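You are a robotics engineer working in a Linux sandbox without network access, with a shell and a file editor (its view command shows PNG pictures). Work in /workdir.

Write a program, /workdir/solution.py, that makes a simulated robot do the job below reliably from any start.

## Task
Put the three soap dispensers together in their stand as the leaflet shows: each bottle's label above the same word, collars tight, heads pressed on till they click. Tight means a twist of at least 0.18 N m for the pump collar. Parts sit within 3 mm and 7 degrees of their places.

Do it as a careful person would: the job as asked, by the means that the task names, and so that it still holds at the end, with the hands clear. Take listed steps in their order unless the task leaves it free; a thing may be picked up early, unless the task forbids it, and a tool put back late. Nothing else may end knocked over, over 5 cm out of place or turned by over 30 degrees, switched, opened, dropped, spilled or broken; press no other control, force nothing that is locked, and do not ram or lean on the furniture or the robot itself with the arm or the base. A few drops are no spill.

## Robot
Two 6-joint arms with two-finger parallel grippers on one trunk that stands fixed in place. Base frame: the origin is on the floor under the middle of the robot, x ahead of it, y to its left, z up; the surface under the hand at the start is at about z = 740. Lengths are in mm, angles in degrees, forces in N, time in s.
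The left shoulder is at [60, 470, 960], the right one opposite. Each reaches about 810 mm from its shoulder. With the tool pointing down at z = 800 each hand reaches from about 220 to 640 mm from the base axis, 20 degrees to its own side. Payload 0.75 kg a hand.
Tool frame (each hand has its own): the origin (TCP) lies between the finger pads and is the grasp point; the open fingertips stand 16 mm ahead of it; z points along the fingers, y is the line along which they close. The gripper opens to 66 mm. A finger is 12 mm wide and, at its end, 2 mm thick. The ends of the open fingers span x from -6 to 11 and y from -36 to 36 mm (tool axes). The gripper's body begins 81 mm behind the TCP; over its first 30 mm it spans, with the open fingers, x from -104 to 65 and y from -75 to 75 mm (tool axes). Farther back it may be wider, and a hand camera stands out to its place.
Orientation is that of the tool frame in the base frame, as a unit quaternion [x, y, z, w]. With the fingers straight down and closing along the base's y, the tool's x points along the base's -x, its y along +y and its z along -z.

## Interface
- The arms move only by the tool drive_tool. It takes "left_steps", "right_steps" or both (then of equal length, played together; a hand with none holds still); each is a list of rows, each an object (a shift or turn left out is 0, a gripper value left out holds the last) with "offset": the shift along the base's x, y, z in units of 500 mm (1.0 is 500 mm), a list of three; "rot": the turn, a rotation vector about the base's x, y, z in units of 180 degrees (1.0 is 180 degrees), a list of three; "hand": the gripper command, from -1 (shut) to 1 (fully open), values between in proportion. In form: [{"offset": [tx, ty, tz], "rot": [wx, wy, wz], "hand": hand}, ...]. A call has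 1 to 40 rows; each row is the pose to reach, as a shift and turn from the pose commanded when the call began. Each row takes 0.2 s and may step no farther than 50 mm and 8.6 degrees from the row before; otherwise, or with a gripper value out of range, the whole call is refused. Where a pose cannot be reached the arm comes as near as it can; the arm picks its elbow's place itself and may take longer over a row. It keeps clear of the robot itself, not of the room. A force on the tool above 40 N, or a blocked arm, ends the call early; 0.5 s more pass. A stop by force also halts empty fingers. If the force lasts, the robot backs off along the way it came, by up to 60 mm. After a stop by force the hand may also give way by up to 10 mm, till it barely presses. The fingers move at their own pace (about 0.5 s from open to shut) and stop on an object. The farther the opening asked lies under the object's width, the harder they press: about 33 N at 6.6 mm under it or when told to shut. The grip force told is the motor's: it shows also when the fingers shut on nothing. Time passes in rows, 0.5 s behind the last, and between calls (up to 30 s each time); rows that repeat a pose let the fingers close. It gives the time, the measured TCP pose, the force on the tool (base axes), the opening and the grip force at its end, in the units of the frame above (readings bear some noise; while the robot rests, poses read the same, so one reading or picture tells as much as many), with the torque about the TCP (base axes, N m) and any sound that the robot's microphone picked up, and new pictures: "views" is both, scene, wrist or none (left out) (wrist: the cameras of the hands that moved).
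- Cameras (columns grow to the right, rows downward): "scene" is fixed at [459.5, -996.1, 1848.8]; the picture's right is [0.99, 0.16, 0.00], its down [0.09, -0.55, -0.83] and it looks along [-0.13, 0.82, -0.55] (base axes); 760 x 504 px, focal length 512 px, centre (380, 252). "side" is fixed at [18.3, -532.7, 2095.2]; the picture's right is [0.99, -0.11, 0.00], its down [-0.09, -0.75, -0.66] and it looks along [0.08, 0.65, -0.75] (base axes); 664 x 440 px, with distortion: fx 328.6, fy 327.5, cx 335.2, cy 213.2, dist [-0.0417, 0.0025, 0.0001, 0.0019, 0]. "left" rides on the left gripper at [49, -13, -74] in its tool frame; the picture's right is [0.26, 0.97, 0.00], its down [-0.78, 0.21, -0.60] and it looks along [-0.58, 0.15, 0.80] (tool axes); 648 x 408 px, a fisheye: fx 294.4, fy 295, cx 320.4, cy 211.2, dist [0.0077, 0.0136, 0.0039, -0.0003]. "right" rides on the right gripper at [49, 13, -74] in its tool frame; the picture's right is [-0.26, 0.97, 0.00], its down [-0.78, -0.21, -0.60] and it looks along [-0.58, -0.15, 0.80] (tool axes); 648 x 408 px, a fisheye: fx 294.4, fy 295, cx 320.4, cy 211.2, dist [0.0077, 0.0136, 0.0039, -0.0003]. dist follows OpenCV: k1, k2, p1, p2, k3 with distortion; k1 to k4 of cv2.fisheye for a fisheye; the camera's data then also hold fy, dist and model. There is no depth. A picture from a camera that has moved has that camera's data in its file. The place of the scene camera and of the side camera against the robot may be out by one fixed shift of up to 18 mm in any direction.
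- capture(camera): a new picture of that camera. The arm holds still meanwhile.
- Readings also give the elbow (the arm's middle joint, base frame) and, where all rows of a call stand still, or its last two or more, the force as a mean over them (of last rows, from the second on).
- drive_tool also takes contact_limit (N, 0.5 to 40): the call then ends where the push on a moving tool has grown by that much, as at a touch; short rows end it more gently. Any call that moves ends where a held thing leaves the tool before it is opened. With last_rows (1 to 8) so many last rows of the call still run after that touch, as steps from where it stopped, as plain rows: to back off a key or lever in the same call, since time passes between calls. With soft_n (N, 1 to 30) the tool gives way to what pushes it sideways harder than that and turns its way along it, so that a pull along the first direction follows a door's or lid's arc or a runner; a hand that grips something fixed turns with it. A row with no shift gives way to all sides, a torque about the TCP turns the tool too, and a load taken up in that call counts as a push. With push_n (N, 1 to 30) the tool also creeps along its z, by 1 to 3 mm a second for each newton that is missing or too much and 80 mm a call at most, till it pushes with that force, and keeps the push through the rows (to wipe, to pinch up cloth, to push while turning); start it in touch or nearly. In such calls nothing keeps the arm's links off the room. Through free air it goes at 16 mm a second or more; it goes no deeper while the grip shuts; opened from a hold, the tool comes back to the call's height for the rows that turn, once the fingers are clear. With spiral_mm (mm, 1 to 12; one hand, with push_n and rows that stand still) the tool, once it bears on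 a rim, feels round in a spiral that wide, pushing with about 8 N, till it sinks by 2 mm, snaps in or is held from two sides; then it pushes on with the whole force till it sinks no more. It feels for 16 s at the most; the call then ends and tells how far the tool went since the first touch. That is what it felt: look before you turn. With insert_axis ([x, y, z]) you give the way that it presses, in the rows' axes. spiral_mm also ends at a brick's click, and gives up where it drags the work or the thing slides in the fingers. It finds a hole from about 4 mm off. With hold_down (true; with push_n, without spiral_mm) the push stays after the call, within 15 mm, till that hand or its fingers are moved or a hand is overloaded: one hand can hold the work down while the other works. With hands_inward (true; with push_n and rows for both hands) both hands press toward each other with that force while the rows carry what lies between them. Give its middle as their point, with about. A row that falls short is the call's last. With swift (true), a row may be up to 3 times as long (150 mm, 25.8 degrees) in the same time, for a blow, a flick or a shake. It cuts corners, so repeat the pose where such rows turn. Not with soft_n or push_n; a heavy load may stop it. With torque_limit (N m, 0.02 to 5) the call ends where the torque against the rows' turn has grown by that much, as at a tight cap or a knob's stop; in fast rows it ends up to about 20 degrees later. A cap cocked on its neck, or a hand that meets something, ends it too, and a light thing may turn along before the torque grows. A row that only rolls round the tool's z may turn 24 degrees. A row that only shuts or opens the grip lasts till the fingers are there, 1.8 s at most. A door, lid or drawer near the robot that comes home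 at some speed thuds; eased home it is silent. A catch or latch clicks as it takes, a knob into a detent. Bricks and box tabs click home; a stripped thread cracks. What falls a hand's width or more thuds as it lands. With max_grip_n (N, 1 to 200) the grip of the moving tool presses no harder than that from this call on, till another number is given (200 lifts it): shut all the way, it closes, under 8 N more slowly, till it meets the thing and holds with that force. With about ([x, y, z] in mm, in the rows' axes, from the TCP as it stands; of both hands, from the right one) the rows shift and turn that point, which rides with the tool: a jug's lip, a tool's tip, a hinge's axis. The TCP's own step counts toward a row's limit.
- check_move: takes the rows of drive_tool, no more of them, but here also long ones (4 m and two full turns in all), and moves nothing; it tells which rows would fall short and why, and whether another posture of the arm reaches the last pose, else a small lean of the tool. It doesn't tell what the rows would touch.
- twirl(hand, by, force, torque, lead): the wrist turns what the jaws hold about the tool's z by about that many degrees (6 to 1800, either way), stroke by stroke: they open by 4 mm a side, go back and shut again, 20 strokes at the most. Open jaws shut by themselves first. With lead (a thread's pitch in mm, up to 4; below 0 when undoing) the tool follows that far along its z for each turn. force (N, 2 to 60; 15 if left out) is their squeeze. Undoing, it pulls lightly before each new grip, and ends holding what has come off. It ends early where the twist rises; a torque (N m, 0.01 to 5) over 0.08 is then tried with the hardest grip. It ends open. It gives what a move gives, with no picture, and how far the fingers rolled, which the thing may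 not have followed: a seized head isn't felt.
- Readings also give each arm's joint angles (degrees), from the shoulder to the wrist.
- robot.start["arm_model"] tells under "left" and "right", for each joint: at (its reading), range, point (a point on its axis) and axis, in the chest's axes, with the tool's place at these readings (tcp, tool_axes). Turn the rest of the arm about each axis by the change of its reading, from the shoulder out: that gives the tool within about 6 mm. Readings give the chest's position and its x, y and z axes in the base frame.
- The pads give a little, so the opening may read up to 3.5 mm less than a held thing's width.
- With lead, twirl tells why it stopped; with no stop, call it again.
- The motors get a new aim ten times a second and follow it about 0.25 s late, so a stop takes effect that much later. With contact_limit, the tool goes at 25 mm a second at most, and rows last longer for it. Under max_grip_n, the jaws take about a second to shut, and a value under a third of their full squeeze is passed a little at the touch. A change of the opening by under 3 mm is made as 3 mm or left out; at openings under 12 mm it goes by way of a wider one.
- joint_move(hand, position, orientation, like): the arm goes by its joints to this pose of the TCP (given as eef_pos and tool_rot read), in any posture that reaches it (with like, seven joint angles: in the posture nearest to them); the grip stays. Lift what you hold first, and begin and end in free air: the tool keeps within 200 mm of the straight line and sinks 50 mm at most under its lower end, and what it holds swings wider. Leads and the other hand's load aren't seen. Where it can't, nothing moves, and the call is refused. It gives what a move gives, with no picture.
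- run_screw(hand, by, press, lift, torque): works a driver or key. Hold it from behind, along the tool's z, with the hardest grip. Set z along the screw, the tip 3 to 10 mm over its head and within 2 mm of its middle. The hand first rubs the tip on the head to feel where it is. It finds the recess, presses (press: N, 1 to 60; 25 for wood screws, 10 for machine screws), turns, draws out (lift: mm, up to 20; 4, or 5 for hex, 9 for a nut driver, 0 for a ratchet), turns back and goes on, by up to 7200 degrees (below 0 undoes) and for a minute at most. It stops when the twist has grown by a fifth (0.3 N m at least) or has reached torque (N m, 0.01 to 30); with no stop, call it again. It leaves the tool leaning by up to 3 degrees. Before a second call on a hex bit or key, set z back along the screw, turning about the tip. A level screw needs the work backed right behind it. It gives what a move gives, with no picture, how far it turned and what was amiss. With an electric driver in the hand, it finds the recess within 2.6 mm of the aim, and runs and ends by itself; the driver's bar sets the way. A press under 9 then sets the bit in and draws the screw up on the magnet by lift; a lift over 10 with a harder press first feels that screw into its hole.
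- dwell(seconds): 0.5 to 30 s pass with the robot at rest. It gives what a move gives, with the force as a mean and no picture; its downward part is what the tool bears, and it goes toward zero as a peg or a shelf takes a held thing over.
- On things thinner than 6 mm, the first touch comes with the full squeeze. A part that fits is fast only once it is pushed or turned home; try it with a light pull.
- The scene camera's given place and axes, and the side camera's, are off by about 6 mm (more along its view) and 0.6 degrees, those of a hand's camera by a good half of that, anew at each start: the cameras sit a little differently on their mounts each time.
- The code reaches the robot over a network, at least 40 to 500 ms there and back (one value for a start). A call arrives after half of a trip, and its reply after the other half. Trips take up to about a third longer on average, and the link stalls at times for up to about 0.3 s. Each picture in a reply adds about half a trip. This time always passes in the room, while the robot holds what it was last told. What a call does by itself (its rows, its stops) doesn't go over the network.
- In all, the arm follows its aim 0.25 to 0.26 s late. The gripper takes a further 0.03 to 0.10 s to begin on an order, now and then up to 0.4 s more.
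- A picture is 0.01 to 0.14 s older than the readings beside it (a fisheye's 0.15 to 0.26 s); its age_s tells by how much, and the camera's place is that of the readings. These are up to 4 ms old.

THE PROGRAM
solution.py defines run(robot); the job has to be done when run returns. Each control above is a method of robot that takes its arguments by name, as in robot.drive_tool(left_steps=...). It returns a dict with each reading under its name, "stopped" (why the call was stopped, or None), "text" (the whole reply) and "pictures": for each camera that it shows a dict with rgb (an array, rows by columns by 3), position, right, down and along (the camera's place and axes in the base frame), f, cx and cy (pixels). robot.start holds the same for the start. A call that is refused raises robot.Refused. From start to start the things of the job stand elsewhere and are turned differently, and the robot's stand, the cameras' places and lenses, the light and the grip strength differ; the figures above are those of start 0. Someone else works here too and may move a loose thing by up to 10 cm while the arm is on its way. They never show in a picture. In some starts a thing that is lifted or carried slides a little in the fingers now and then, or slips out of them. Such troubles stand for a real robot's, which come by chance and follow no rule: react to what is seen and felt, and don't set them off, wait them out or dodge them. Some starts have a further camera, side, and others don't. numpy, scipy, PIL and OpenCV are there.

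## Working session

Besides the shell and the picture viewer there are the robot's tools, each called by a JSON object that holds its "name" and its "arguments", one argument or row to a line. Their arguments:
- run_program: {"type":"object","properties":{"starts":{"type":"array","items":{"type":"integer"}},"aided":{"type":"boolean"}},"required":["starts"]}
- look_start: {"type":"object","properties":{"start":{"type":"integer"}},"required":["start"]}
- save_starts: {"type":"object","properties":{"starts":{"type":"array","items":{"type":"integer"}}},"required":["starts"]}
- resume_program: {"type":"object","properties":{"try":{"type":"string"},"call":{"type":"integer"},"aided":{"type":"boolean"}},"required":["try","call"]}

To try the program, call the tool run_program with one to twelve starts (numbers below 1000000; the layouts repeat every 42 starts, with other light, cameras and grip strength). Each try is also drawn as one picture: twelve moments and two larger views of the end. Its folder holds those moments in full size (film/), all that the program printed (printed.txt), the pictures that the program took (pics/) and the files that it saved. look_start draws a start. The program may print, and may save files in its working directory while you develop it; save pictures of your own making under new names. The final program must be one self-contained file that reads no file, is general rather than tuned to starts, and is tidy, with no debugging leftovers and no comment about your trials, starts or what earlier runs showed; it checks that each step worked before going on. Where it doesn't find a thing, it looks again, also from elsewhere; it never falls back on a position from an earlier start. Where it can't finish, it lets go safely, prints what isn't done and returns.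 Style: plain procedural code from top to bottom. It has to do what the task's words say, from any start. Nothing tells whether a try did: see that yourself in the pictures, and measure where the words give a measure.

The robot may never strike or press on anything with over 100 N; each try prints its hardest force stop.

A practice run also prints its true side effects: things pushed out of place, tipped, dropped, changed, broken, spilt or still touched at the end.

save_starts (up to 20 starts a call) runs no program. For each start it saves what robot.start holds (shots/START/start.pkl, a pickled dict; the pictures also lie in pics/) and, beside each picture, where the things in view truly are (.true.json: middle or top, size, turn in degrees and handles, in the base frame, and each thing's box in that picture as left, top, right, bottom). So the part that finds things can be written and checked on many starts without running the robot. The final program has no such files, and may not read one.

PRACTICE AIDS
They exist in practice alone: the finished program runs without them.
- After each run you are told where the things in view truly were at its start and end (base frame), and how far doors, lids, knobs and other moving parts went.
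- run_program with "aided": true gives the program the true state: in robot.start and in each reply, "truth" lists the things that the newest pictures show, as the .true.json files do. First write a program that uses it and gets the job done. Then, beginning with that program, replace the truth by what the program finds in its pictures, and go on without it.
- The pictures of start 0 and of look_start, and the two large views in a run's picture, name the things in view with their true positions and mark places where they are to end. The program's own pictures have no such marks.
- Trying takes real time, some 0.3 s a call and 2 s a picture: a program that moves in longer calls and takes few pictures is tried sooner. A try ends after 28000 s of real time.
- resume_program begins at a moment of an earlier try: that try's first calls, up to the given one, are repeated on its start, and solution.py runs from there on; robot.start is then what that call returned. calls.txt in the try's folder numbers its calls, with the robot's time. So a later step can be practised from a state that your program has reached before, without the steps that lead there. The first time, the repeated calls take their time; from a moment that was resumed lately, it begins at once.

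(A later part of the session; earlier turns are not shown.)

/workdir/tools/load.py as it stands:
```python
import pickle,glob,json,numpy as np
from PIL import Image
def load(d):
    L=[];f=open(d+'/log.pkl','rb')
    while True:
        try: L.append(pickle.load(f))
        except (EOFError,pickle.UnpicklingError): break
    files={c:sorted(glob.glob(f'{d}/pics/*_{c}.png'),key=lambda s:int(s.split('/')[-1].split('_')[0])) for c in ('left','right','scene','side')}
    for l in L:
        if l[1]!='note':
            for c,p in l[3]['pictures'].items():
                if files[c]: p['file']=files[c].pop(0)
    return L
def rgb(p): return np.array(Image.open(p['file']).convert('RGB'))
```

```bash
cd /workdir; cat exp/e4.py exp/e5.py exp/e6.py exp/dev.py tools/devlog.py tools/build.sh; cat tools/h.py tools/t8.py tools/t10.py
```

```text
def in_world(t,hand):
    p,R=pose(hand); t['p'],t['R']=p+R@t['hold']['p'],R@t['hold']['R']
def keep_hold(t,p,R): t['hold']=dict(p=R.T@(t['p']-p),R=R.T@t['R'])
def pick(t,plan):
    h=plan['hand']; park(OTHER[h]); pt=contact_on_tool(t); k=t['kind']
    R=t['R']@plan['grip']; c=on_thing(t,contact_on_thing(t))
    travel(h,joints_for(h,c+45*UP,R,pt),gap=66,views='wrist'); cov=[u for u in S['things'] if u['kind']=='rack']
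    f=fit(t,[S['view'][h]],[2,2,.7,0,0,2*(k in('bottle','head'))],cov); log('look',k,h,'tilt %.0f'%tilt_of(-R),f['p']-t['p'],'%.2f'%f['score']); t.update(f)
    if f['score']<.4: raise Trouble('lost '+k)
    R=t['R']@plan['grip']; c=on_thing(t,contact_on_thing(t))
    slide(h,c+(2 if k=='seal' else 1)*UP,R,pt,speed=15,gap=wide_gap(t)); n=S['robot'].n; settle(h,c,R,pt,1.5,1 if k=='seal' else 2); log('settle',S['robot'].n-n,place_of(h,pt)-c)
    o=hold_still(h,0,max_grip_n=GRIPS[k][3]); log('grip',opening(h),o[h+'_grip_force'],extra(o))
    if opening(h)<GRIPS[k][0]-5:
        slide(h,place_of(h)+120*UP,pose(h)[1],gap=66,views='wrist'); u=min([from_truth(u) for u in S['robot'].truth if from_truth(u)['kind']==k and min(norm(from_truth(u)['p']-w['p']) for w in S['things'])>20],key=lambda u:norm(u['p']-t['p']),default=None)
        if u is None: raise Trouble('gone')
        t.update(p=u['p']+S['d'],R=u['R']); t.update(fit(t,[S['view'][h]],[4,4,.5,0,0,2])); plan.update(plan_transfer(t,[(plan['p'],plan['R']@rot_z(s)) for s in (SPINS if k not in('bottle','head') else [0])],around=[u for u in S['things'] if u.get('placed') or u['kind']=='stand'])); return pick(t,plan)
    keep_hold(t,*pose(h)); t['hold']['p'][1]-=(t['hold']['p']+t['hold']['R']@contact_on_thing(t))[1]; S['held'][h]=t
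    if k=='pump': slide(h,place_of(h,pt)+85*UP,pose(h)[1],pt,speed=20)
def refit(t,h):
    v=S['view'][h]; in_world(t,h); t['pivot']=contact_on_thing(t); f=fit(t,[v],[1.5,.5,.7,.5,.5 if t['kind']=='seal' else 1.5,1],axes=v['tool'][1]); old=t['hold']; t.update(f); keep_hold(t,*v['tool'])
    log('in hand',t['hold']['p']-old['p'],rotvec(t['hold']['R']@old['R'].T),'%.2f %d'%(f['score'],f['count']),truth_of(t)); S['robot'].note('held',(h,dict(t)))
def put(t,plan,target,stages):
    """stages: (height of the origin over its goal, level of the critical point on the part, tolerance)"""
    h=plan['hand']; k=t['kind']; gp,gR=plan['p'],plan['R']; R=gR@t['hold']['R'].T; pt=t['hold']['p']
    side=-unit(R[:,0]*[1,1,0])*{'pump':0,'bottle':30}.get(k,24)
    top={'pump':88,'collar':58,'bottle':38,'seal':21,'spring':40,'head':25}[k]; p=gp+top*UP; q=joints_for(h,p+side,R,pt)
    if q is None: q=joints_for(h,p,R,pt)
    travel(h,q,views='wrist')
    if S['reply']['stopped']: log(extra(S['reply']),truth_of(t)); raise Trouble('dropped')
    refit(t,h)
    f=fit(target,[S['view'][h]],[1.2,1.2,1.2,0,0,.3*(target['kind'] in('stand','bottle'))],[t]+[u for u in S['things'] if u.get('placed') and u is not target]); dd=f['p']-target['p']; log('target',target['kind'],dd,'%.2f %d'%(f['score'],f['count'])); S['robot'].note('target',(h,dict(f)))
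    if f['score']>.35 and f['count']>25: target.update(f); gp=gp+dd
    if k!='bottle': gp=target['p']+{'seal':100.6,'pump':9,'collar':-11.6,'spring':18,'head':33.5}[k]*UP
    R=gR@t['hold']['R'].T
    slide(h,gp+top*UP,R,t['hold']['p'],speed=12); log(' across',place_of(h,t['hold']['p'])-gp-top*UP,'elbow %.0f'%S['q'][h][2])
    for height,level,tol in stages:
        pt=t['hold']['p']+t['hold']['R']@(level*UP); p=gp+(height+level)*UP
        o=slide(h,p,R,pt,speed=10 if tol else 6,bearing=not tol); e=place_of(h,pt)-p; n=S['robot'].n
        if tol: settle(h,p,R,pt,tol,1.8,4)
        log(' stage',height,e,S['robot'].n-n,place_of(h,pt)-p,S['reply'][h+'_ft_force'],S['slack'][h],extra(o))
    if k=='head':
        pt=t['hold']['p']+t['hold']['R']@(16*UP)
        for F in (4,8,12,16,20,25,30):
            o=bear_down(h,F,pt,1,views='wrist'); in_world(t,h); log(' press',F,t['p']-gp,o[h+'_ft_force'],extra(o),truth_of(t))
            if 'heard' in o['text'] or o['stopped']: break
    t['p'],t['R']=gp,gR
def let_go(t,h):
    o=hold_still(h,GRIPS[t['kind']][0]+(4.5 if t['kind']!='bottle' else 9)); S['held'][h]=None; t['placed']=True; slide(h,place_of(h)+38*UP,pose(h)[1],speed=15,gap=66,late=True,views='wrist')
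    f=fit(t,[S['view'][h]],[1.5,1.5,3,3,3,2*(t['kind'] in('bottle','head'))],[u for u in S['things'] if u.get('placed') and u is not t and t['kind']!='spring']+[u for u in S['things'] if u['kind']=='stand'])
    log('RELEASED',t['kind'],truth_of(t),'seen',f['p']-t['p'],'%.1f %.2f'%(tilt_of(f['R']),f['score']),extra(o)); S['robot'].note('released',(h,dict(t)))
    if t['kind']=='bottle': t.update(fit(t,[S['view'][h]],[1.5,1.5,2,0,0,2]))
    elif t['kind']!='collar' and f['score']>.5: t['p']=f['p']
    if truth_of(t) and truth_of(t)[2]>5: raise Trouble('failed '+t['kind'])
def best_for(kind,p,R,around,lift,name=None):
    goals=[(p,R@rot_z(s)) for s in (SPINS if kind not in('bottle','head') else [0])]
    C=[(plan_transfer(t,goals,around=around,lift=lift),t) for t in S['things'] if t['kind']==kind and not t['tilted'] and not t.get('placed')]
    plan,t=min(C,key=lambda c:c[0]['cost']+(140 if c[0].get('hand')=='right' else 0))
    if plan['cost']==np.inf: raise Trouble('no plan '+kind)
    return t,plan
def twist(t,b,variant):
    park('right'); h='left'; s=SIDE[h]; pt=np.array([0,0,16.]); total=0
    def spot(): return np.r_[t['p'][:2],b['p'][2]+104+2.5-total/120]
    def upright(): return tool_frame(heading(-pose(h)[1][:,0]))
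    def tt(): u,w=truth_of(t),truth_of(b); return u,w and w[:3]
    c=spot(); q=joints_for(h,c+38*UP,tool_frame(heading(c-shoulder(h))),pt,-5)
    if q is None: raise Trouble('no reach to twist')
    travel(h,np.r_[q[:5],-s*160],gap=48,views='wrist'); log(' over',S['q'][h],tt()); slide(h,c,upright(),pt,speed=12); settle(h,c,upright(),pt,1,2.5,3)
    for stroke in range(2):
        hold_still(h,0,max_grip_n=15); log(' grip',opening(h),place_of(h,pt)-spot())
        q0=S['q'][h][5]; o=roll(h,322,torque_limit=.15,views='wrist'); total+=s*(S['q'][h][5]-q0)
        log(' roll %.0f'%total,place_of(h,pt)-spot(),o[h+'_wrist_torque'],o[h+'_ft_force'],extra(o),tt())
        hold_still(h,42); roll(h,-s*S['q'][h][5]-(160 if stroke==0 else 80))
        if stroke: pt=np.array([3.*(variant>0),0,16])
        n=S['robot'].n; settle(h,spot(),upright(),pt,1,2.5,3); log(' settle',S['robot'].n-n)
    hold_still(h,0,max_grip_n=200); log(' grip',opening(h),S['reply'][h+'_grip_force'],place_of(h,pt)-spot())
    q0=S['q'][h][5]; o=roll(h,700-total,step=10,torque_limit=.15,views='wrist'); total+=s*(S['q'][h][5]-q0); base=o[h+'_wrist_torque'][2]
    log(' roll %.0f'%total,place_of(h,pt)-spot(),o[h+'_wrist_torque'],S['slack'][h][5],extra(o),tt())
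    for i in range(22):
        q0=S['q'][h][5]; o=roll(h,3,step=1.6,views='wrist') if variant<2 else roll(h,70,step=2,torque_limit=.2,views='wrist'); total+=s*(S['q'][h][5]-q0)
        log(' tighten %.1f'%total,'slack %.2f'%S['slack'][h][5],o[h+'_wrist_torque'],opening(h),extra(o),tt())
        if o['stopped'] or o[h+'_wrist_torque'][2]-base>.3 or variant==2: break
    if variant==2:
        for i in range(4):
            q0=S['q'][h][5]; o=roll(h,2,step=1.1,views='wrist'); total+=s*(S['q'][h][5]-q0)
            log(' more %.1f'%total,'slack %.2f'%S['slack'][h][5],o[h+'_wrist_torque'],opening(h),extra(o),tt())
            if o[h+'_wrist_torque'][2]-base>.25: break
    hold_still(h,42); roll(h,-s*S['q'][h][5]); slide(h,place_of(h)+45*UP,pose(h)[1],speed=15,gap=66,late=True,views='wrist'); t['p'][2]=b['p'][2]+98; f=fit(t,[S['view'][h]],[1,1,2,0,0,0]); log('TWISTED',tt(),f['p']-t['p'],f['score']); t['p']=f['p']; S['robot'].note('released',(h,dict(t)))
    if truth_of(t)[2]>5: raise Trouble('tilted')
def run(robot):
    try: work(begin(robot))
    except Trouble as e: print(e)
def work(robot):
    park('right'); variant=int(abs(robot.start['left_eef_pos'][0])*10+abs(robot.start['right_eef_pos'][2])*10)%3; log('variant',variant)
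    st=[t for t in S['things'] if t['kind']=='stand'][0]
    P=min([on_thing(st,[0,k*PITCH,12]) for k in (-1,0,1)],key=lambda p:norm(p-shoulder('right'))+1000*(norm((p-shoulder('left'))[:2])>505))
    b,plan=best_for('bottle',P,st['R'],[st],70); pick(b,plan); put(b,plan,st,[(26,0,.9),(2,0,0)]); let_go(b,plan['hand'])
    stack=[b]
    for kind,z,stages,lift in (('seal',100.6,[(9.5,0,.7),(3.2,0,0)],35),('pump',109.6,[(78,-73,2.5),(29,-25,.8),(2,-25,0)],95),('collar',98,[(32,15,1.5),(21.5,15,.6),(7,15,0)],70),('spring',116,[(28,0,1.2),(18,0,.8),(3,0,0)],50),('head',131.5,[(13,0,.7),(5,0,0)],45)):
        t,plan=best_for(kind,b['p']+z*UP,st['R'],stack,lift)
        pick(t,plan); h=plan['hand']
        put(t,plan,stack[{'seal':0,'pump':1,'collar':2}.get(kind,3)],stages)
        let_go(t,h); stack.append(t)
        if kind=='collar': twist(t,b,variant)
    rise(h)
def truth_stand():
    u=[u for u in S['robot'].truth or [] if 'stand' in u['name']]
    return u and (u[0]['centre'],u[0]['yaw'],u[0]['tilt'])
def run(robot):
    try: work(begin(robot))
    except Trouble as e: print(e)
def work(robot):
    st=[t for t in S['things'] if t['kind']=='stand'][0]; pumps=[t for t in S['things'] if t['kind']=='pump']
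    yaw0=heading(st['R'][:,0]); goal=np.array([pumps[0]['p'][0]-232,-45,st['p'][2]]); turn=(0-yaw0+90)%180-90
    pt=np.array([3,0,9.]); best=None
    for h in HANDS:
      for at in (45,-45,125.5,-125.5):
        if (abs(at)>100)!=(abs(turn)>50): continue
        for gy in (0,180):
          for tilt in (0,12,24,-12,-24,35):
           for share in (1,.7,.5):
            c=0
            for s in (0,.5*share,share):
                R=rot_z(yaw0+s*turn); p=st['p']+s*(goal-st['p'])
                c+=pose_cost(h,p+R@[0,at,25],R@tool_frame(gy,tilt),pt,52 if abs(at)<100 else 34,[t for t in S['things'] if t is not st] if s==0 else [],40)
            c+=abs(tilt)+100*(1-share)
            if best is None or c<best[0]: best=c,h,at,tool_frame(gy,tilt),share
    log('plan',best[:3],best[4],'tilt %.0f turn %.0f'%(tilt_of(-best[3]),turn),st['p'],goal,truth_stand())
    c,h,at,G,share=best
    if c==np.inf: return
    park(OTHER[h]); gap=52 if abs(at)<100 else 34; c=on_thing(st,[0,at,25]); R=st['R']@G
    travel(h,joints_for(h,c+45*UP,R,pt),gap=gap,views='wrist'); f=fit(st,[S['view'][h]],[2,2,1,0,0,1]); log('look',f['p']-st['p'],f['score']); st.update(f)
    c=on_thing(st,[0,at,25]); R=st['R']@G; slide(h,c,R,pt,speed=15); log('down',place_of(h,pt)-c); settle(h,c,R,pt,1.5,2); hold_still(h,0,max_grip_n=200); log('grip',opening(h),S['reply'][h+'_grip_force'])
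    p0=st['p'].copy(); n=6
    for s in np.arange(1,n+1)/n*share:
        Rs=rot_z(yaw0+s*turn); c=p0+s*(goal-p0)+Rs@[0,at,25]; R=Rs@G
        here=place_of(h,pt); path=line_path(h,c,R,pt,14)
        if not path: log('no path'); break
        way=unit((c-here)*[1,1,0]); aims=[]; last=S['q'][h]
        for k,q in enumerate(path):
            sag,fr=sag_and_friction(h,q); J=jacobian(h,q,forward(h,q)[0]+forward(h,q)[1]@pt)
            tq=np.degrees(J[:3]).T@(way*16)/1000; aims.append(q+sag+fr*np.sign(path[-1]-S['q'][h])+GIVE*tq)
        lead=S['aim'][h]-(aims[0]-path[0]+S['q'][h]); aims=[a+lead*max(0,1-(k+1)/3) for k,a in enumerate(aims)]+[aims[-1]]
        o=play({h:aims},[None]*len(aims),views='wrist')
        log('pull',place_of(h,pt)-c,rotvec(pose(h)[1]@R.T),'want',(p0+s*(goal-p0)-S['d'])[:2],'%.0f'%wrap(yaw0+s*turn+90),truth_stand(),o[h+'_ft_force'],o[h+'_wrist_torque'],opening(h),extra(o))
    hold_still(h,gap); log('open',place_of(h,pt)-c); slide(h,place_of(h)+60*UP,pose(h)[1],views='wrist'); log('end',truth_stand()); rise(h)
traced('trim_aim',before=lambda h,g,s:log('miss',h,forward(h,S['q'][h])[0]-forward(h,g)[0],S['q'][h]-g))
def run(robot):
    try:
        prepare(Logged(robot))
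        for b in of_kind('bottle'):
            log('label',say(b),b['label'])
            for _ in range(3):
                if label_known(b): break
                blank=[b['R']@rot_z(90*f)[:,0] for f in range(4) if b['label'][f]<-.1]+[UP]
                read_label(b,look_round(on_thing(b,[0,0,55]),1,70,blank)); log(' label',say(b),b['label'])
        scene('scene')
        for h in HANDS: park(h); log('parked',S['q'][h]-parking(h))
    except Trouble as e: print(e)
KIND={'seal':'seal','collar':'collar','spring':'spring','head':'head','soap':'pump','bottle':'bottle','stand':'stand','board':'rack'}
def log(*a):
    with open('dev.txt','a') as f: print('%d %.0fs'%(S['robot'].n,S['reply']['clock']),*a,file=f)
def extra(o): return [l[:150] for l in o['text'].splitlines() if not l.startswith(('left_','right_','clock','chest','left joints','right joints','stops so far'))]
def bare(t): return {k:v for k,v in t.items() if k not in('views','on','shape','pieces','skin')}
def truth_of(t):
    c=[u for u in S['robot'].truth or [] if 'leaflet' not in u['name'] and [v for n,v in KIND.items() if n in u['name']][:1]==[t['kind']]]
    if not c: return None
    u=min(c,key=lambda u:norm(u['centre']-middle_of(t))); return 'T',[int(x) for x in u['centre'][:2]],u['yaw'],u['tilt'] or 0,u['foot_top_z']
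def say(t): return '%s%s %s yaw %.0f tilt %.0f'%(t['kind'],t.get('colour','')[:1],t['p'].round(1),heading(t['R'][:,0]),tilt_of(t['R'])) if 'kind' in t else '-'
def scene(tag): S['robot'].note(tag,dict({k:S[k] for k in ('offset','shift','lean','mount','board','leaflets','table','wood')},things=[bare(t) for t in S['things']]))
def traced(name,after=None,before=None):
    f=globals()[name]
    def g(*a,**k):
        if before: before(*a,**k)
        r=f(*a,**k)
        if after: after(r,*a,**k)
        return r
    globals()[name]=g
traced('find_pose',lambda r,kinds,spot,views,known,names,tilts:(log('pose',spot[:2],kinds,len(tilts),say(r),'merit %.2f score %.2f'%(r['merit'],r.get('score',0))),S['robot'].note('pose',(kinds,spot,names,tilts,bare(r),[bare(t) for t in known]))))
traced('look_round',lambda r,p,*a,**k:log('looked',p,[(v['hand'],int(norm(v['eye']-p))) for v in r]))
traced('play',lambda r,aims,gaps,**k:extra(r) and log('  !',extra(r)))
traced('search',lambda r,v:(log('searched',len(S['things']),'cpu %.0f'%_tm.process_time()),scene('scene')))
traced('find_leaflets',lambda r,*a:(scene('cal'),log('room cpu %.0f'%_tm.process_time())))
import pickle as _pk, time as _tm
np.set_printoptions(precision=2,suppress=True,linewidth=200)
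class Logged:
    def __init__(s,robot):
        s.r=robot; s.Refused=robot.Refused; s.start=robot.start; s.f=open('log.pkl','wb'); s.n=0; s.truth=robot.start.get('truth'); s.put('start',{},robot.start); s.last=robot.start
    def put(s,name,kw,o):
        d={k:v for k,v in o.items() if k not in('pictures',)}
        d['pictures']={c:{k:v for k,v in p.items() if k!='rgb'} for c,p in o.get('pictures',{}).items()}
        _pk.dump((s.n,name,kw,d,_tm.time(),_tm.process_time()),s.f); s.f.flush()
    def note(s,tag,data):
        _pk.dump((s.n,'note',tag,data,_tm.time(),_tm.process_time()),s.f); s.f.flush()
    def __getattr__(s,name):
        def f(**kw):
            o=getattr(s.r,name)(**kw); s.n+=1; s.put(name,kw,o)
            if 'truth' in o: s.truth=o['truth']
            s.last=o
            return o
        return f
#!/bin/bash
# usage: build.sh expfile
cd /workdir; cat src/*.py tools/devlog.py exp/dev.py "$@" > solution.py; python -m py_compile solution.py && wc -l solution.py
import sys,pickle,json,time,os,glob
os.environ['OPENBLAS_NUM_THREADS']='1'
for _f in sorted(glob.glob('/workdir/src/*.py')): exec(compile(open(_f).read(),_f,'exec'))
exec(open('/workdir/tools/load.py').read())
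np.set_printoptions(precision=2,suppress=True,linewidth=200)
def reset():
    S.clear(); S.update({k:{} for k in ('q','aim','mount','view')},snaps=0,held=dict.fromkeys(HANDS),failed=[])
    for k,n in (('offset',6),('slack',6),('shift',3),('lean',3)): S[k]={h:np.zeros(n) for h in HANDS}
def replay(d,upto=10**9,frm=0):
    reset(); V=[]; L=load(d)
    for l in L:
        if l[1]=='note' or l[0]>upto: continue
        o=l[3]
        if 'left_eef_pos' not in o: continue
        for c,p in o['pictures'].items():
            if c in HANDS: p['rgb']=rgb(p)
        take(o)
        for h in HANDS:
            if h in o['pictures']: v=S['view'][h]; v['n']=l[0]; v['file']=o['pictures'][h]['file']; V.append(v)
    return L,V
def truths(L):
    T={}
    for l in L:
        if l[1]!='note':
            for t in l[3].get('truth') or []: T.setdefault((t['name'],tuple(t['centre'])),t)
    return list(T.values())
def show(ims,cols,name='a',sc=1.,r=True):
    ims=[cv2.resize(np.ascontiguousarray(i[::-1,::-1] if r else i),None,fx=sc,fy=sc,interpolation=cv2.INTER_CUBIC) if sc!=1 else (i[::-1,::-1] if r else i) for i in ims]
    ims=[np.dstack([i]*3) if i.ndim==2 else i for i in ims]
    h=max(i.shape[0] for i in ims);w=max(i.shape[1] for i in ims);M=np.zeros((h*-(-len(ims)//cols),w*cols,3),np.uint8)
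    for k,i in enumerate(ims): M[k//cols*h:k//cols*h+i.shape[0],k%cols*w:k%cols*w+i.shape[1]]=np.clip(i,0,255)
    Image.fromarray(M).save(f'/workdir/view/{name}.png')
def calibrated(d,upto=10**9,nsurvey=10):
    L,V=replay(d,upto); f=d+'/cal.pkl'
    if os.path.exists(f): S.update(pickle.load(open(f,'rb')))
    else:
        Vs=[v for v in V if v['n']<=nsurvey]; calibrate(Vs,matched_rays(Vs)); pickle.dump({k:S[k] for k in ('offset','shift','lean')},open(f,'wb'))
    for v in V: aim_view(v)
    return L,V
def rectify(v,c,half,px,up=UP):
    """virtual pinhole looking at c, with world-up up; half-width in mm at c"""
    w=unit(c-v['eye']); r=unit(np.cross(w,up)) if abs(w@up)<.97 else unit(np.cross(w,v['axes'][:,1])); dn=np.cross(w,r); s=np.linspace(-half,half,px)
    return cv2.remap(v['rgb'],*project(v,c+s[None,:,None]*r+s[:,None,None]*dn).astype(np.float32).transpose(2,0,1),cv2.INTER_CUBIC)
KIND={'seal':'seal','collar':'collar','spring':'spring','head':'head','soap':'pump','bottle':'bottle','stand':'stand'}
def from_truth(t):
    k=[v for n,v in KIND.items() if n in t['name']][0]; p=np.array(t['centre'],float); p[2]=t['foot_top_z'][0] if k!='pump' else t['foot_top_z'][1]-29
    yaw=(t['yaw'] or 0)+(-90 if k in('stand','bottle','head') else 0)
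    return new_thing(k,p,rot_z(yaw))
def overlay(v,things,c,half,px,covers=()):
    im=rectify(v,c,half,px); w=unit(c-v['eye']); r=unit(np.cross(w,UP)) if abs(w@UP)<.97 else unit(np.cross(w,v['axes'][:,1])); dn=np.cross(w,r)
    for t in things:
        P=seen_outline(t,v,covers)[0]-v['eye']; P=P/(P@w)[:,None]*norm(c-v['eye']); uv=(np.stack([P@r,P@dn],1)/half+1)/2*(px-1)
        for u in uv.round().astype(int):
            if 0<=u[0]<px and 0<=u[1]<px: im[u[1],u[0]]=(0,255,255)
    return im
def logged(d):
    L,V=replay(d); S.update([l[3] for l in L if l[1]=='note' and l[2]=='cal'][0])
    for v in V: aim_view(v)
    return L,V
def view_at(V,n,h=None): return [v for v in V if v['n']<=n and (h is None or v['hand']==h)][-1]
def survey_of(d):
    """calibrated survey views and the start's truth"""
    r=int(os.path.basename(d)[:3])
    if r==8: L,V=calibrated(d,12,12); n=12
    elif r==9: L,V=calibrated(d,10,12); n=10
    else:
        n=[l[0] for l in load(d) if l[1]=='note' and l[2]=='cal'][0]; L,V=replay(d,n); S.update([l[3] for l in L if l[1]=='note' and l[2]=='cal'][0])
        for v in V: aim_view(v)
    T=[]
    for t in truths([l for l in L if l[0]<=n]):
        if not any(u['name']==t['name'] and norm(np.subtract(u['centre'],t['centre']))<6 for u in T): T.append(t)
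    return V,T
def all_runs():
    D={}
    for d in sorted(glob.glob('/workdir/runs/0*')):
        if 8<=int(os.path.basename(d)[:3])<=14: D.setdefault(int(d.split('start')[1])%42,[]).append(d)
    return D
def rebuilt(t): return dict(new_thing(t['kind'],t['p'],t['R']),**t) if 'kind' in t else t
def searched(d):
    """log, all views, with the run's calibration and room"""
    L,V=replay(d); S.update([l[3] for l in L if l[1]=='note' and l[2]=='cal'][0]); S['things']=[]
    for v in V: aim_view(v)
    return L,V
def true_near(L,n,p,r=30):
    for l in L[::-1]:
        if l[1]!='note' and l[0]<=n:
            c=[t for t in l[3].get('truth') or [] if norm(np.subtract(t['centre'],p)[:2])<r and 'leaflet' not in t['name'] and 'board' not in t['name']]
            if c: return min(c,key=lambda t:norm(np.subtract(t['centre'],p)[:2]))
exec(open('/workdir/tools/h.py').read())
cases=[]
for d in sorted(glob.glob('runs/%s_*'%sys.argv[1])):
    L,V=searched(d)
    for l in L:
        if l[1]=='note' and l[2]=='pose' and len(l[3][3])>2 and l[0]>11:
            kinds,spot,names,tilts,r,known=l[3]; t=true_near(L,l[0],spot)
            if t is None or any(norm((middle_of(rebuilt(k))-spot)[:2])<15 for k in known): continue
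            mid=spot*[1,1,0]+(ground_under(spot)+(40 if 'bottle' in kinds else 9))*UP
            vs=[v for v in V if v['n']<=l[0]]; vs=[v for v in vs if v in vs[:0] or v['n']<=11] if 0 else vs
            near=sorted(vs,key=lambda v:norm(v['eye']-mid)+1000*(not is_clear(v,project(v,mid))))[:8]
            for v in near: v.pop('clear',None)
            cases.append(dict(run=d[-3:],kinds=kinds,spot=spot,names=names,known=known,result=r,truth=t,views=near,S={k:S[k] for k in('board','leaflets','table','wood')}))
            print(len(cases)-1,d[-3:],t['name'],t['centre'],t['tilt'],t['yaw'],t['foot_top_z'],'->',r.get('kind'),'%.0f'%tilt_of(r['R']) if 'R' in r else '','%.2f %.2f'%(r['merit'],r.get('score',0)))
pickle.dump(cases,open('/tmp/cases%s.pkl'%sys.argv[1],'wb'))
exec(open('/workdir/tools/h.py').read())
f='/tmp/cases%s.pkl'%sys.argv[1]; C=pickle.load(open(f,'rb'))
for i in list(map(int,sys.argv[2:])) or range(len(C)):
    c=C[i]; S.update(c['S']); t0=time.process_time(); t=c['truth']; k=c['kinds']
    if k[0] not in('bottle','seal'): k=['collar','head','spring','pump']
    r=find_pose(k,c['spot'],c['views'],[rebuilt(u) for u in c['known']],c['names'],[0,20,45,90] if 'bottle' in k else [0,30,60,90,135,180])
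    print(i,c['run'],t['name'],t['centre'],t['tilt'],t['yaw'],'->',r.get('kind'),(middle_of(r).round(),int(tilt_of(r['R'])),int(heading(r['R'][:,0]))) if 'R' in r else '','m%.2f s%.2f'%(r['merit'],r.get('score',0)),'%.0fs'%(time.process_time()-t0),flush=True)
    pickle.dump({k:v for k,v in r.items() if k!='views'},open('/tmp/res%d.pkl'%i,'wb'))
```

View /workdir/start0/pics/000_scene.png

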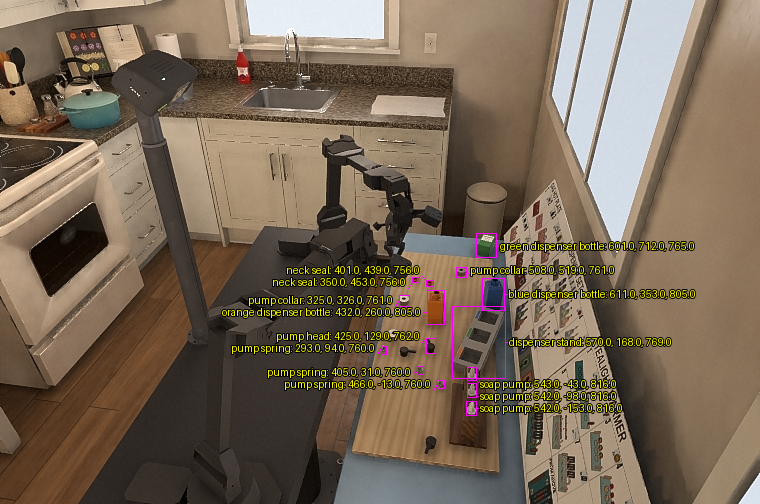

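```bash
cd /workdir; cat tools/anom.py; python tools/anom.py | cut -c1-220 | head -70; cat tools/mock0.py; ls runs | tail -30
```

```text
exec(open('/workdir/tools/h.py').read())
D=all_runs(); print(sorted(set(range(42))-set(D)))
for k in range(42):
    T={}
    for f in glob.glob('shots/%d/pics/*.true.json'%k):
        j=json.load(open(f)); j=j if isinstance(j,list) else j.get('things',j)
        for t in j: T[t['name'],tuple(t['centre'])]=t
    for d in D.get(k,[])[-1:]:
        L=load(d)
        for t in truths([l for l in L if l[0]<=10]): T[t['name'],tuple(t['centre'])]=t
    out=[]; seen=[]
    for t in T.values():
        if 'leaflet' in t['name'] or 'board' in t['name']: continue
        if any(n==t['name'] and norm(np.subtract(c,t['centre']))<6 for n,c in seen): continue
        seen.append((t['name'],t['centre']))
        if t.get('tilt') and t['tilt']>2: out.append('%s %s t%s y%s z%s'%(t['name'].replace('dispenser ','').replace('pump ',''),[int(c) for c in t['centre']],t['tilt'],t['yaw'],t.get('foot_top_z')))
    s=''
    if os.path.exists('/tmp/scene%d.pkl'%k):
        sc=pickle.load(open('/tmp/scene%d.pkl'%k,'rb')); b=sc['board']; r=[t for t in sc['things'] if t['kind']=='rack']; st=[t for t in sc['things'] if t['kind']=='stand']
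        s='front %.0f y %.0f..%.0f'%(b['p'][0]-175,b['p'][1]-440,b['p'][1]+440)+''.join(' %s(%.0f,%.0f,%.0f)'%(t['kind'][:2],*t['p'][:2],heading(t['R'][:,0])) for t in r+st)
    print(k,len(seen),s,*out,sep=' | ')
[9, 14, 16, 19, 20, 23, 25, 26, 27, 34, 38]
0 | 17 | front 268 y -241..639 ra(545,-90,0) st(570,177,165) | green bottle [601, 712, 765] t90 y-17.0 z[740.0, 790.0]
1 | 16 | front 274 y -258..622 ra(550,-108,-0) st(466,190,170) | green bottle [608, 681, 765] t90 y-81.0 z[740.0, 790.0]
2 | 16 | front 283 y -298..582 ra(555,-150,-1) st(519,141,179)
3 | 18 | front 268 y -459..421 ra(542,-309,-0) st(504,-19,180) | collar [450, 435, 756] t29 y-16.0 z[738.0, 774.0]
4 | 17 | front 287 y -234..646 ra(552,-88,-2) st(513,240,-5) | neck seal [639, 390, 751] t72 y-43.0 z[735.0, 766.0]
5 | 17 | front 230 y -513..367 ra(499,-365,-1) st(465,-74,179) | green bottle [464, 458, 765] t90 y1.0 z[740.0, 790.0]
6 | 17 | front 235 y -471..409 ra(502,-323,-2) st(470,-32,179)
7 | 16 | front 273 y -280..600 ra(541,-132,-1) st(508,159,179)
8 | 18 | front 267 y -259..621 ra(544,-109,0) st(587,265,7) | neck seal [631, 543, 750] t65 y-33.0 z[735.0, 765.0]
9 | 16 | 
10 | 17 | front 284 y -246..634 ra(566,-93,2) st(506,107,-90)
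11 | 16 | front 237 y -361..519 ra(506,-213,-1) st(447,70,-17)
12 | 16 | front 284 y -218..662 ra(545,-73,-2) st(519,219,177)
13 | 17 | front 265 y -363..517 ra(541,-213,0) st(523,39,4) | green bottle [472, 602, 765] t90 y-71.0 z[740.0, 790.0]
14 | 16 | 
15 | 19 | front 285 y -264..616 ra(561,-114,0) st(608,137,-180)
16 | 16 | 
17 | 16 | front 229 y -484..396 ra(512,-330,2) st(525,-21,6) | green bottle [612, 186, 794] t45 y180.0 z[739.0, 850.0] | collar [503, 407, 757] t34 y143.0 z[736.0, 778.0]
18 | 16 | front 280 y -261..619 ra(552,-112,-1) st(516,178,179) | head [653, 169, 749] t80 y107.0 z[729.0, 770.0]
19 | 16 | 
20 | 16 | 
21 | 18 | front 287 y -396..484 ra(561,-246,-0) st(583,105,13) | orange bottle [559, 557, 765] t90 y-177.0 z[740.0, 790.0]
22 | 19 | front 321 y -226..654 ra(602,-74,1) st(555,216,-179)
23 | 16 | 
24 | 18 | front 267 y -179..701 ra(541,-30,-0) st(475,328,-174) | spring [652, 266, 748] t180 y20.0 z[740.0, 756.0] | head [655, -112, 750] t180 y10.0 z[740.0, 761.0]
25 | 16 | 
26 | 16 | 
27 | 16 | 
28 | 16 | front 276 y -357..523 ra(557,-205,1) st(511,85,-179) | green bottle [479, 548, 800] t15 y46.0 z[739.0, 861.0]
29 | 18 | front 273 y -263..617 ra(550,-112,1) st(550,206,25) | green bottle [522, 696, 765] t90 y-24.0 z[740.0, 790.0] | neck seal [544, 626, 750] t62 y-119.0 z[734.0, 765.0]
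30 | 17 | front 330 y -320..560 ra(595,-172,-2) st(566,119,178) | neck seal [695, 494, 750] t67 y143.0 z[735.0, 765.0]
31 | 19 | front 272 y -476..404 ra(548,-324,0) st(514,-71,92)
32 | 17 | front 285 y -274..606 ra(560,-124,-0) st(418,199,-86) | spring [655, 295, 748] t90 y86.0 z[737.0, 759.0] | spring [439, -298, 748] t180 y-35.0 z[740.0, 756.0]
33 | 16 | front 332 y -305..575 ra(605,-156,-0) st(567,134,180)
34 | 16 | 
35 | 17 | front 286 y -288..592 ra(550,-142,-2) st(521,150,178) | green bottle [517, 665, 765] t90 y129.0 z[740.0, 790.0]
36 | 18 | front 268 y -376..504 ra(548,-225,1) st(503,65,-179) | blue bottle [664, 174, 795] t42 y0.0 z[739.0, 852.0]
37 | 18 | front 283 y -508..372 ra(561,-356,1) st(518,-67,-179) | head [653, -318, 749] t80 y61.0 z[729.0, 770.0]
38 | 16 | 
39 | 18 | front 287 y -235..645 ra(566,-83,1) st(521,207,-179)
40 | 16 |  | spring [648, 271, 748] t90 y-89.0 z[740.0, 757.0]
41 | 17 |  | blue bottle [498, 601, 765] t90 y-17.0 z[740.0, 790.0]
import sys,os,pickle,copy
os.environ['OPENBLAS_NUM_THREADS']='1'
exec(open('/workdir/solution.py').read()); exec(open('/workdir/tools/load.py').read())
os.makedirs('/tmp/mock',exist_ok=True); d=os.path.abspath(sys.argv[1]); os.chdir('/tmp/mock'); open('dev.txt','w')
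L=load(d); T={}
for l in L[:11]:
    for t in l[3].get('truth') or []: T[t['name'],tuple(t['centre'])]=t
class M:
    class Refused(Exception): pass
    def __init__(s):
        s.start=L[0][3]; s.o=dict(s.start); s.t=0; s.rel={}
        for h in HANDS:
            s.start['pictures'][h]['rgb']=np.zeros((408,648,3),np.uint8)
        s.c={h:(np.array(s.o[h+'_eef_pos']),Rotation.from_quat(s.o[h+'_tool_rot']).as_matrix()) for h in HANDS}; s.c0=dict(s.c)
    def drive_tool(s,views=None,**kw):
        o=dict(s.o,pictures={},stopped=None,text='',truth=list(T.values()))
        for h in HANDS:
            rows=kw.get(h+'_steps')
            if not rows: continue
            assert 1<=len(rows)<=40,len(rows); p0,R0=s.c[h]; n=len(rows)
            for r in rows:
                p,R=p0+500*np.array(r['offset']),rot(180*np.array(r['rot']))@R0; a=rotvec(R@s.c[h][1].T)
                assert norm(p-s.c[h][0])<50 and (norm(a)<8.6 or norm(a)<24 and norm(np.cross(a,R[:,2]))<.5),(norm(p-s.c[h][0]),a)
                s.c[h]=p,R
                if 'hand' in r: o[h+'_opening']=33*(r['hand']+1) or 50
            o[h+'_eef_pos']=list(p); o[h+'_tool_rot']=list(Rotation.from_matrix(R).as_quat())
            if views:
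                pic=dict(s.start['pictures'][h]); D=R@s.c0[h][1].T
                for k in('right','down','along'): pic[k]=D@pic[k]
                pic['position']=p+D@(np.array(pic['position'])-s.c0[h][0]); o['pictures'][h]=pic
        s.t+=.2*n+.8; o['clock']=s.t; s.o=o; return o
def fit(t,*a,**k): return dict(t,score=.6,count=100)
def calibrate(*a): pass
def matched_rays(*a): pass
run(M())
013_start192
013_start234
013_start276
013_start318
013_start88
013_start96
014_start850
014_start853
014_start855
014_start857
014_start869
014_start871
014_start872
014_start873
014_start875
014_start876
014_start880
014_start881
015_start423
015_start424
015_start425
015_start428
015_start437
015_start438
015_start444
015_start449
015_start450
015_start452
015_start456
015_start457
```

```bash
cd /workdir; for k in bottle seal pump collar spring head; do echo $k look: $(grep -h " look $k" runs/01[23]_*/dev.txt | awk '{print $NF}' | sort -n | tr '\n' ' '); done; echo; grep -h -B3 "in hand" runs/013_*/dev.txt | grep -E "look|in hand" | sed -E 's/^[0-9]+ [0-9]+s //; s/\(.T.*//' | awk '/^look/{k=$2" "$3" "$5} /^in hand/{print k,$0}' | sort | cut -c1-110 | awk 'NR%2==0' | head -40
```

```text
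bottle look: 0.59 0.59 0.60 0.60 0.61 0.61 0.62 0.63 0.63 0.65 0.65 0.65 0.67 0.67
seal look: 0.66 0.67 0.67 0.67 0.67 0.68 0.68 0.69 0.69 0.69 0.70 0.70 0.70 0.74
pump look: 0.57 0.58 0.59 0.62 0.62 0.62 0.63 0.63 0.65 0.65 0.66 0.68 0.69 0.72
collar look: 0.12 0.48 0.53 0.55 0.55 0.57 0.60 0.60 0.63 0.68 0.70
spring look: 0.48 0.51 0.51 0.53 0.53 0.54 0.55 0.56
head look: 0.60 0.62 0.62 0.62 0.62 0.63 0.63 0.67

bottle left 0 in hand [-0.05 -0.03  0.8 ] [-0.03  0.14  0.09] 0.64 177 ([486.0, 212.0], -84.0, 0, [798.0, 906.
bottle left 0 in hand [-0.25  0.37 -0.16] [-0.24 -0.21 -0.19] 0.65 179 ([487.0, 213.0], -84.0, 1, [800.0, 908.
bottle left 0 in hand [-0.56 -0.52  0.35] [ 0.46 -0.08  0.  ] 0.64 178 ([554.0, 310.0], -92.0, 0, [790.0, 898.
bottle left 0 in hand [-1.66  0.11 -0.46] [-0.11 -0.29  0.03] 0.69 175 ([520.0, 269.0], -88.0, 3, [793.0, 903.
collar left 0 in hand [-0.19  0.08  0.2 ] [ 0.09  0.1  -0.72] 0.58 130 ([505.0, 231.0], 121.0, 1, [910.0, 929.
collar left 0 in hand [-0.54  0.23  0.25] [-0.43 -0.4   0.81] 0.60 128 ([549.0, 292.0], 29.0, 0, [914.0, 932.0
collar left 0 in hand [-0.81  0.14  0.52] [-0.03 -0.08  0.01] 0.59 129 ([510.0, 229.0], 121.0, 0, [915.0, 933.
head left 0 in hand [-0.16 -0.04  1.11] [-0.13 -0.23 -0.32] 0.61 149 ([493.0, 250.0], -85.0, 1, [917.0, 939.0]
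head left 0 in hand [-0.89  0.09  0.02] [-0.07 -0.26 -0.36] 0.66 155 ([534.0, 288.0], -89.0, 1, [910.0, 932.0]
head left 0 in hand [0.27 0.11 1.31] [0.12 1.04 0.49] 0.66 149 ([376.0, 101.0], 133.0, 0, [752.0, 773.0])
pump left 35 in hand [ 0.17 -0.6  -0.05] [0.01 0.93 0.16] 0.47 42 ([485.0, 239.0], -158.0, 2, [893.0, 999.0])
pump left 35 in hand [-0.12 -0.03  0.36] [ 0.05 -0.57  0.37] 0.56 32 ([482.0, 243.0], 51.0, 1, [877.0, 982.0])
pump left 45 in hand [ 0.49 -0.49 -0.4 ] [ 0.21 -1.25  1.28] 0.40 23 ([524.0, 306.0], -140.0, 3, [897.0, 1003.
pump left 45 in hand [-0.35 -0.24  0.4 ] [-0.06 -0.33  1.48] 0.48 33 ([520.0, 297.0], -179.0, 2, [888.0, 995.0
seal left 0 in hand [ 0.25 -0.1  -0.1 ] [ 0.04 -0.34 -0.17] 0.69 94 ([546.0, 303.0], 165.0, 0, [883.0, 893.0])
seal left 0 in hand [-0.09 -0.04  0.27] [-0.06 -0.25  0.39] 0.65 94 ([510.0, 233.0], 13.0, 1, [877.0, 886.0])
seal left 0 in hand [-0.22 -0.04  0.87] [-0.16  0.17  0.49] 0.67 94 ([509.0, 233.0], 13.0, 1, [876.0, 885.0])
seal left 0 in hand [-0.54 -0.13  0.45] [-0.1  -0.01 -0.15] 0.66 91 ([548.0, 290.0], -44.0, 1, [878.0, 888.0])
spring left 0 in hand [-0.12 -0.13  0.75] [-0.12 -2.96 -0.54] 0.63 66 ([544.0, 290.0], 22.0, 1, [916.0, 932.0]
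spring left 0 in hand [0.94 0.11 0.72] [-0.1  -0.02  0.01] 0.64 62 ([535.0, 329.0], 14.0, 0, [915.0, 931.0])
spring left 12 in hand [-0.72 -0.27  0.85] [ 0.26  1.21 -0.38] 0.57 61 ([512.0, 226.0], 2.0, 1, [922.0, 939.0]
```

```bash
cd /workdir; for d in $(grep -l "variant 2" runs/013_*/dev.txt | head -2); do grep -A22 " over " $d | cut -c1-230 | grep -vE "look|settle|in hand|target|stage|across"; done; grep -h "target" runs/013_*/dev.txt | sed -E 's/^[0-9]+ [0-9]+s //' | awk '{print $2, $(NF-1), $NF}' | sort | awk '{a[$1]=a[$1]" "$2"/"$3} END{for(k in a) print k,a[k]}'; cut -c1-260 runs/014_start871/dev.txt | tail -12
```

```text
67 190s  over [ 21.84  31.19  70.22  -3.33  81.29 160.29] (([521.0, 298.0], 27.0, 0, [868.0, 886.0]), ([521.0, 298.0], -89.0, 0))
72 196s  grip 32.8 [-0.21  0.49  0.41]
73 200s  roll 321 [ 3.4  -0.64  4.18] [0.05, 0.08, -0.02] [16.1, -7.3, -2.7] [] (([524.0, 298.0], 70.0, 2, [868.0, 888.0]), ([522.0, 299.0], -89.0, 2))
77 208s  grip 33.0 [-0.8   0.22 -0.88]
78 211s  roll 641 [0.26 1.45 1.06] [0.09, 0.26, 0.1] [15.4, -4.8, -1.2] [] (([522.0, 301.0], 103.0, 2, [863.0, 882.0]), ([521.0, 299.0], -91.0, 2))
84 220s  grip 32.2 33.2 [0.98 0.07 1.89]
85 223s  roll 700 [-1.1   3.22  4.  ] [-0.08, -0.19, 0.04] -0.030562650369201805 [] (([518.0, 303.0], 45.0, 3, [863.0, 884.0]), ([519.0, 300.0], -89.0, 3))
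86 228s  tighten 729.4 slack 0.00 [0.15, 0.21, 0.0] 32.0 ['stopped in row 17 (left hand): the torque grew by the amount asked; the commanded pose is now the measured one'] (([519.0, 306.0], 16.0, 5, [866.0, 887.0]), ([520.0, 302.0
87 229s  more 729.6 slack -1.86 [-0.12, -0.38, 0.21] 32.0 [] (([519.0, 306.0], 16.0, 5, [867.0, 887.0]), ([520.0, 302.0], -90.0, 5))
88 230s  more 730.5 slack -2.91 [-0.07, -0.39, 0.38] 32.0 [] (([520.0, 306.0], 15.0, 5, [867.0, 887.0]), ([520.0, 302.0], -90.0, 5))
91 235s TWISTED (([522.0, 299.0], 16.0, 0, [862.0, 880.0]), ([522.0, 299.0], -89.0, 0)) [ 1.85 -0.44  0.27] 0.6073585142493816
94 246s grip 16.4 9.5 []
101 258s RELEASED spring ([521.0, 299.0], 22.0, 0, [880.0, 896.0]) seen [ 1.26  0.13 -3.71] 1.7 0.44 []
65 218s  over [ 30.36  29.31  74.24  -4.94  78.98 160.38] (([486.0, 241.0], 121.0, 0, [868.0, 886.0]), ([486.0, 241.0], -84.0, 0))
70 227s  grip 32.7 [ 1.64 -0.68  3.1 ]
71 230s  roll 321 [ 2.46 -2.54  4.98] [0.25, 0.17, 0.01] [13.3, -8.8, -1.5] [] (([486.0, 239.0], 158.0, 1, [867.0, 885.0]), ([486.0, 240.0], -85.0, 1))
76 241s  grip 33.2 [-0.12 -0.09  1.58]
77 245s  roll 642 [-0.15  0.9   2.82] [0.06, -0.08, -0.01] [11.5, -6.8, -4.3] [] (([486.0, 242.0], -163.0, 1, [863.0, 881.0]), ([486.0, 241.0], -86.0, 1))
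83 256s  grip 33.2 33.1 [-3.17  1.5   3.64]
84 259s  roll 701 [-5.86  5.05  5.39] [0.0, -0.38, -0.04] 0.9435590288418503 [] (([480.0, 246.0], 138.0, 5, [864.0, 885.0]), ([483.0, 243.0], -85.0, 5))
85 264s  tighten 728.5 slack 0.00 [-0.08, -0.3, -0.04] 32.9 ['stopped in row 16 (left hand): the torque grew by the amount asked; the commanded pose is now the measured one'] (([482.0, 248.0], 112.0, 5, [868.0, 889.0]), ([484.0, 2
86 266s  more 728.6 slack -1.86 [0.04, -0.15, 0.18] 32.9 [] (([482.0, 248.0], 112.0, 5, [868.0, 889.0]), ([484.0, 244.0], -85.0, 5))
87 267s  more 730.2 slack -2.27 [0.11, -0.01, 0.32] 32.9 [] (([482.0, 248.0], 110.0, 5, [868.0, 889.0]), ([484.0, 244.0], -85.0, 5))
90 273s TWISTED (([486.0, 241.0], 112.0, 0, [862.0, 880.0]), ([486.0, 241.0], -84.0, 0)) [ 2.44 -0.48  1.05] 0.6059697044666622
95 286s grip 16.7 9.5 []
102 301s RELEASED spring ([486.0, 242.0], -12.0, 0, [880.0, 896.0]) seen [0.51 0.71 0.39] 3.3 0.50 []
stand  0.58/86 0.58/96 0.61/87 0.62/34 0.63/118 0.63/44 0.64/39 0.67/42
pump  0.64/140 0.65/140 0.66/193 0.67/146 0.68/193 0.70/193 0.72/193
seal  0.00/0 0.00/0 0.00/0 0.00/0 0.00/0 0.00/0 0.00/0 0.00/0
bottle  0.66/134 0.69/137 0.70/134 0.71/118 0.71/130 0.72/188 0.73/130 0.73/192
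collar  0.66/107 0.67/131 0.69/117 0.69/89 0.70/104 0.70/125 0.70/126 0.72/104 0.74/119 0.74/130 0.75/119 0.77/124
15 65s plan (np.float64(6.675934588350282), 'right', 125.5) 1 tilt 0 turn 89 [513.01 -71.99 750.49] [315.33 -45.   750.49] ([512.0, -76.0, 768.0], -179.0, 1)
17 92s look [0.77 2.8  0.3 ] 0.586387602119523
18 95s down [-0.82 -0.38  6.99]
24 103s grip 19.2 26.2
25 105s pull [ 12.34 -20.16   0.29] [-1.33  1.89 -4.32] want [479.7  -69.17] -164 ([494.0, -100.0, 768.0], -170.0, 1) [22.0, 15.2, -8.8] [-0.17, -0.03, -0.46] 19.4 []
26 107s pull [ 12.67 -15.87   1.54] [-0.61  1.84 -5.67] want [446.62 -65.13] -149 ([472.0, -113.0, 769.0], -167.0, 1) [22.7, 13.7, -12.5] [-0.23, 0.01, -0.71] 21.7 []
27 110s pull [ 11.18 -16.56   2.11] [-1.05  2.13 -7.75] want [413.55 -61.1 ] -134 ([454.0, -126.0, 769.0], -163.0, 1) [21.9, 12.8, -13.4] [-0.26, 0.08, -1.02] 24.9 []
28 112s pull [ 11.43 -15.3    2.22] [ -0.98   2.08 -11.12] want [380.47 -57.07] -120 ([444.0, -133.0, 768.0], -160.0, 1) [21.2, 10.7, -13.7] [-0.26, 0.13, -1.53] 29.1 []
29 114s pull [ 20.23 -17.75   5.13] [ -0.37   1.87 -21.2 ] want [347.4  -53.04] -105 ([447.0, -138.0, 769.0], -156.0, 1) [-3.1, -5.7, -1.0] [0.05, -0.18, -0.48] 30.0 ['stopped in row 8 (right hand): the arm was blocked; the commanded pose is now the measured o
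30 117s pull [ 22.41 -16.79   3.79] [  0.78   1.75 -30.62] want [314.32 -49.01] -90 ([449.0, -139.0, 768.0], -154.0, 1) [-3.7, -4.8, -2.0] [0.18, -0.25, -0.55] 32.1 ['stopped in row 8 (right hand): the arm was blocked; the commanded pose is now the measured on
31 119s open [ 21.97 -15.64   4.1 ]
32 121s end ([449.0, -139.0, 768.0], -154.0, 1)
```

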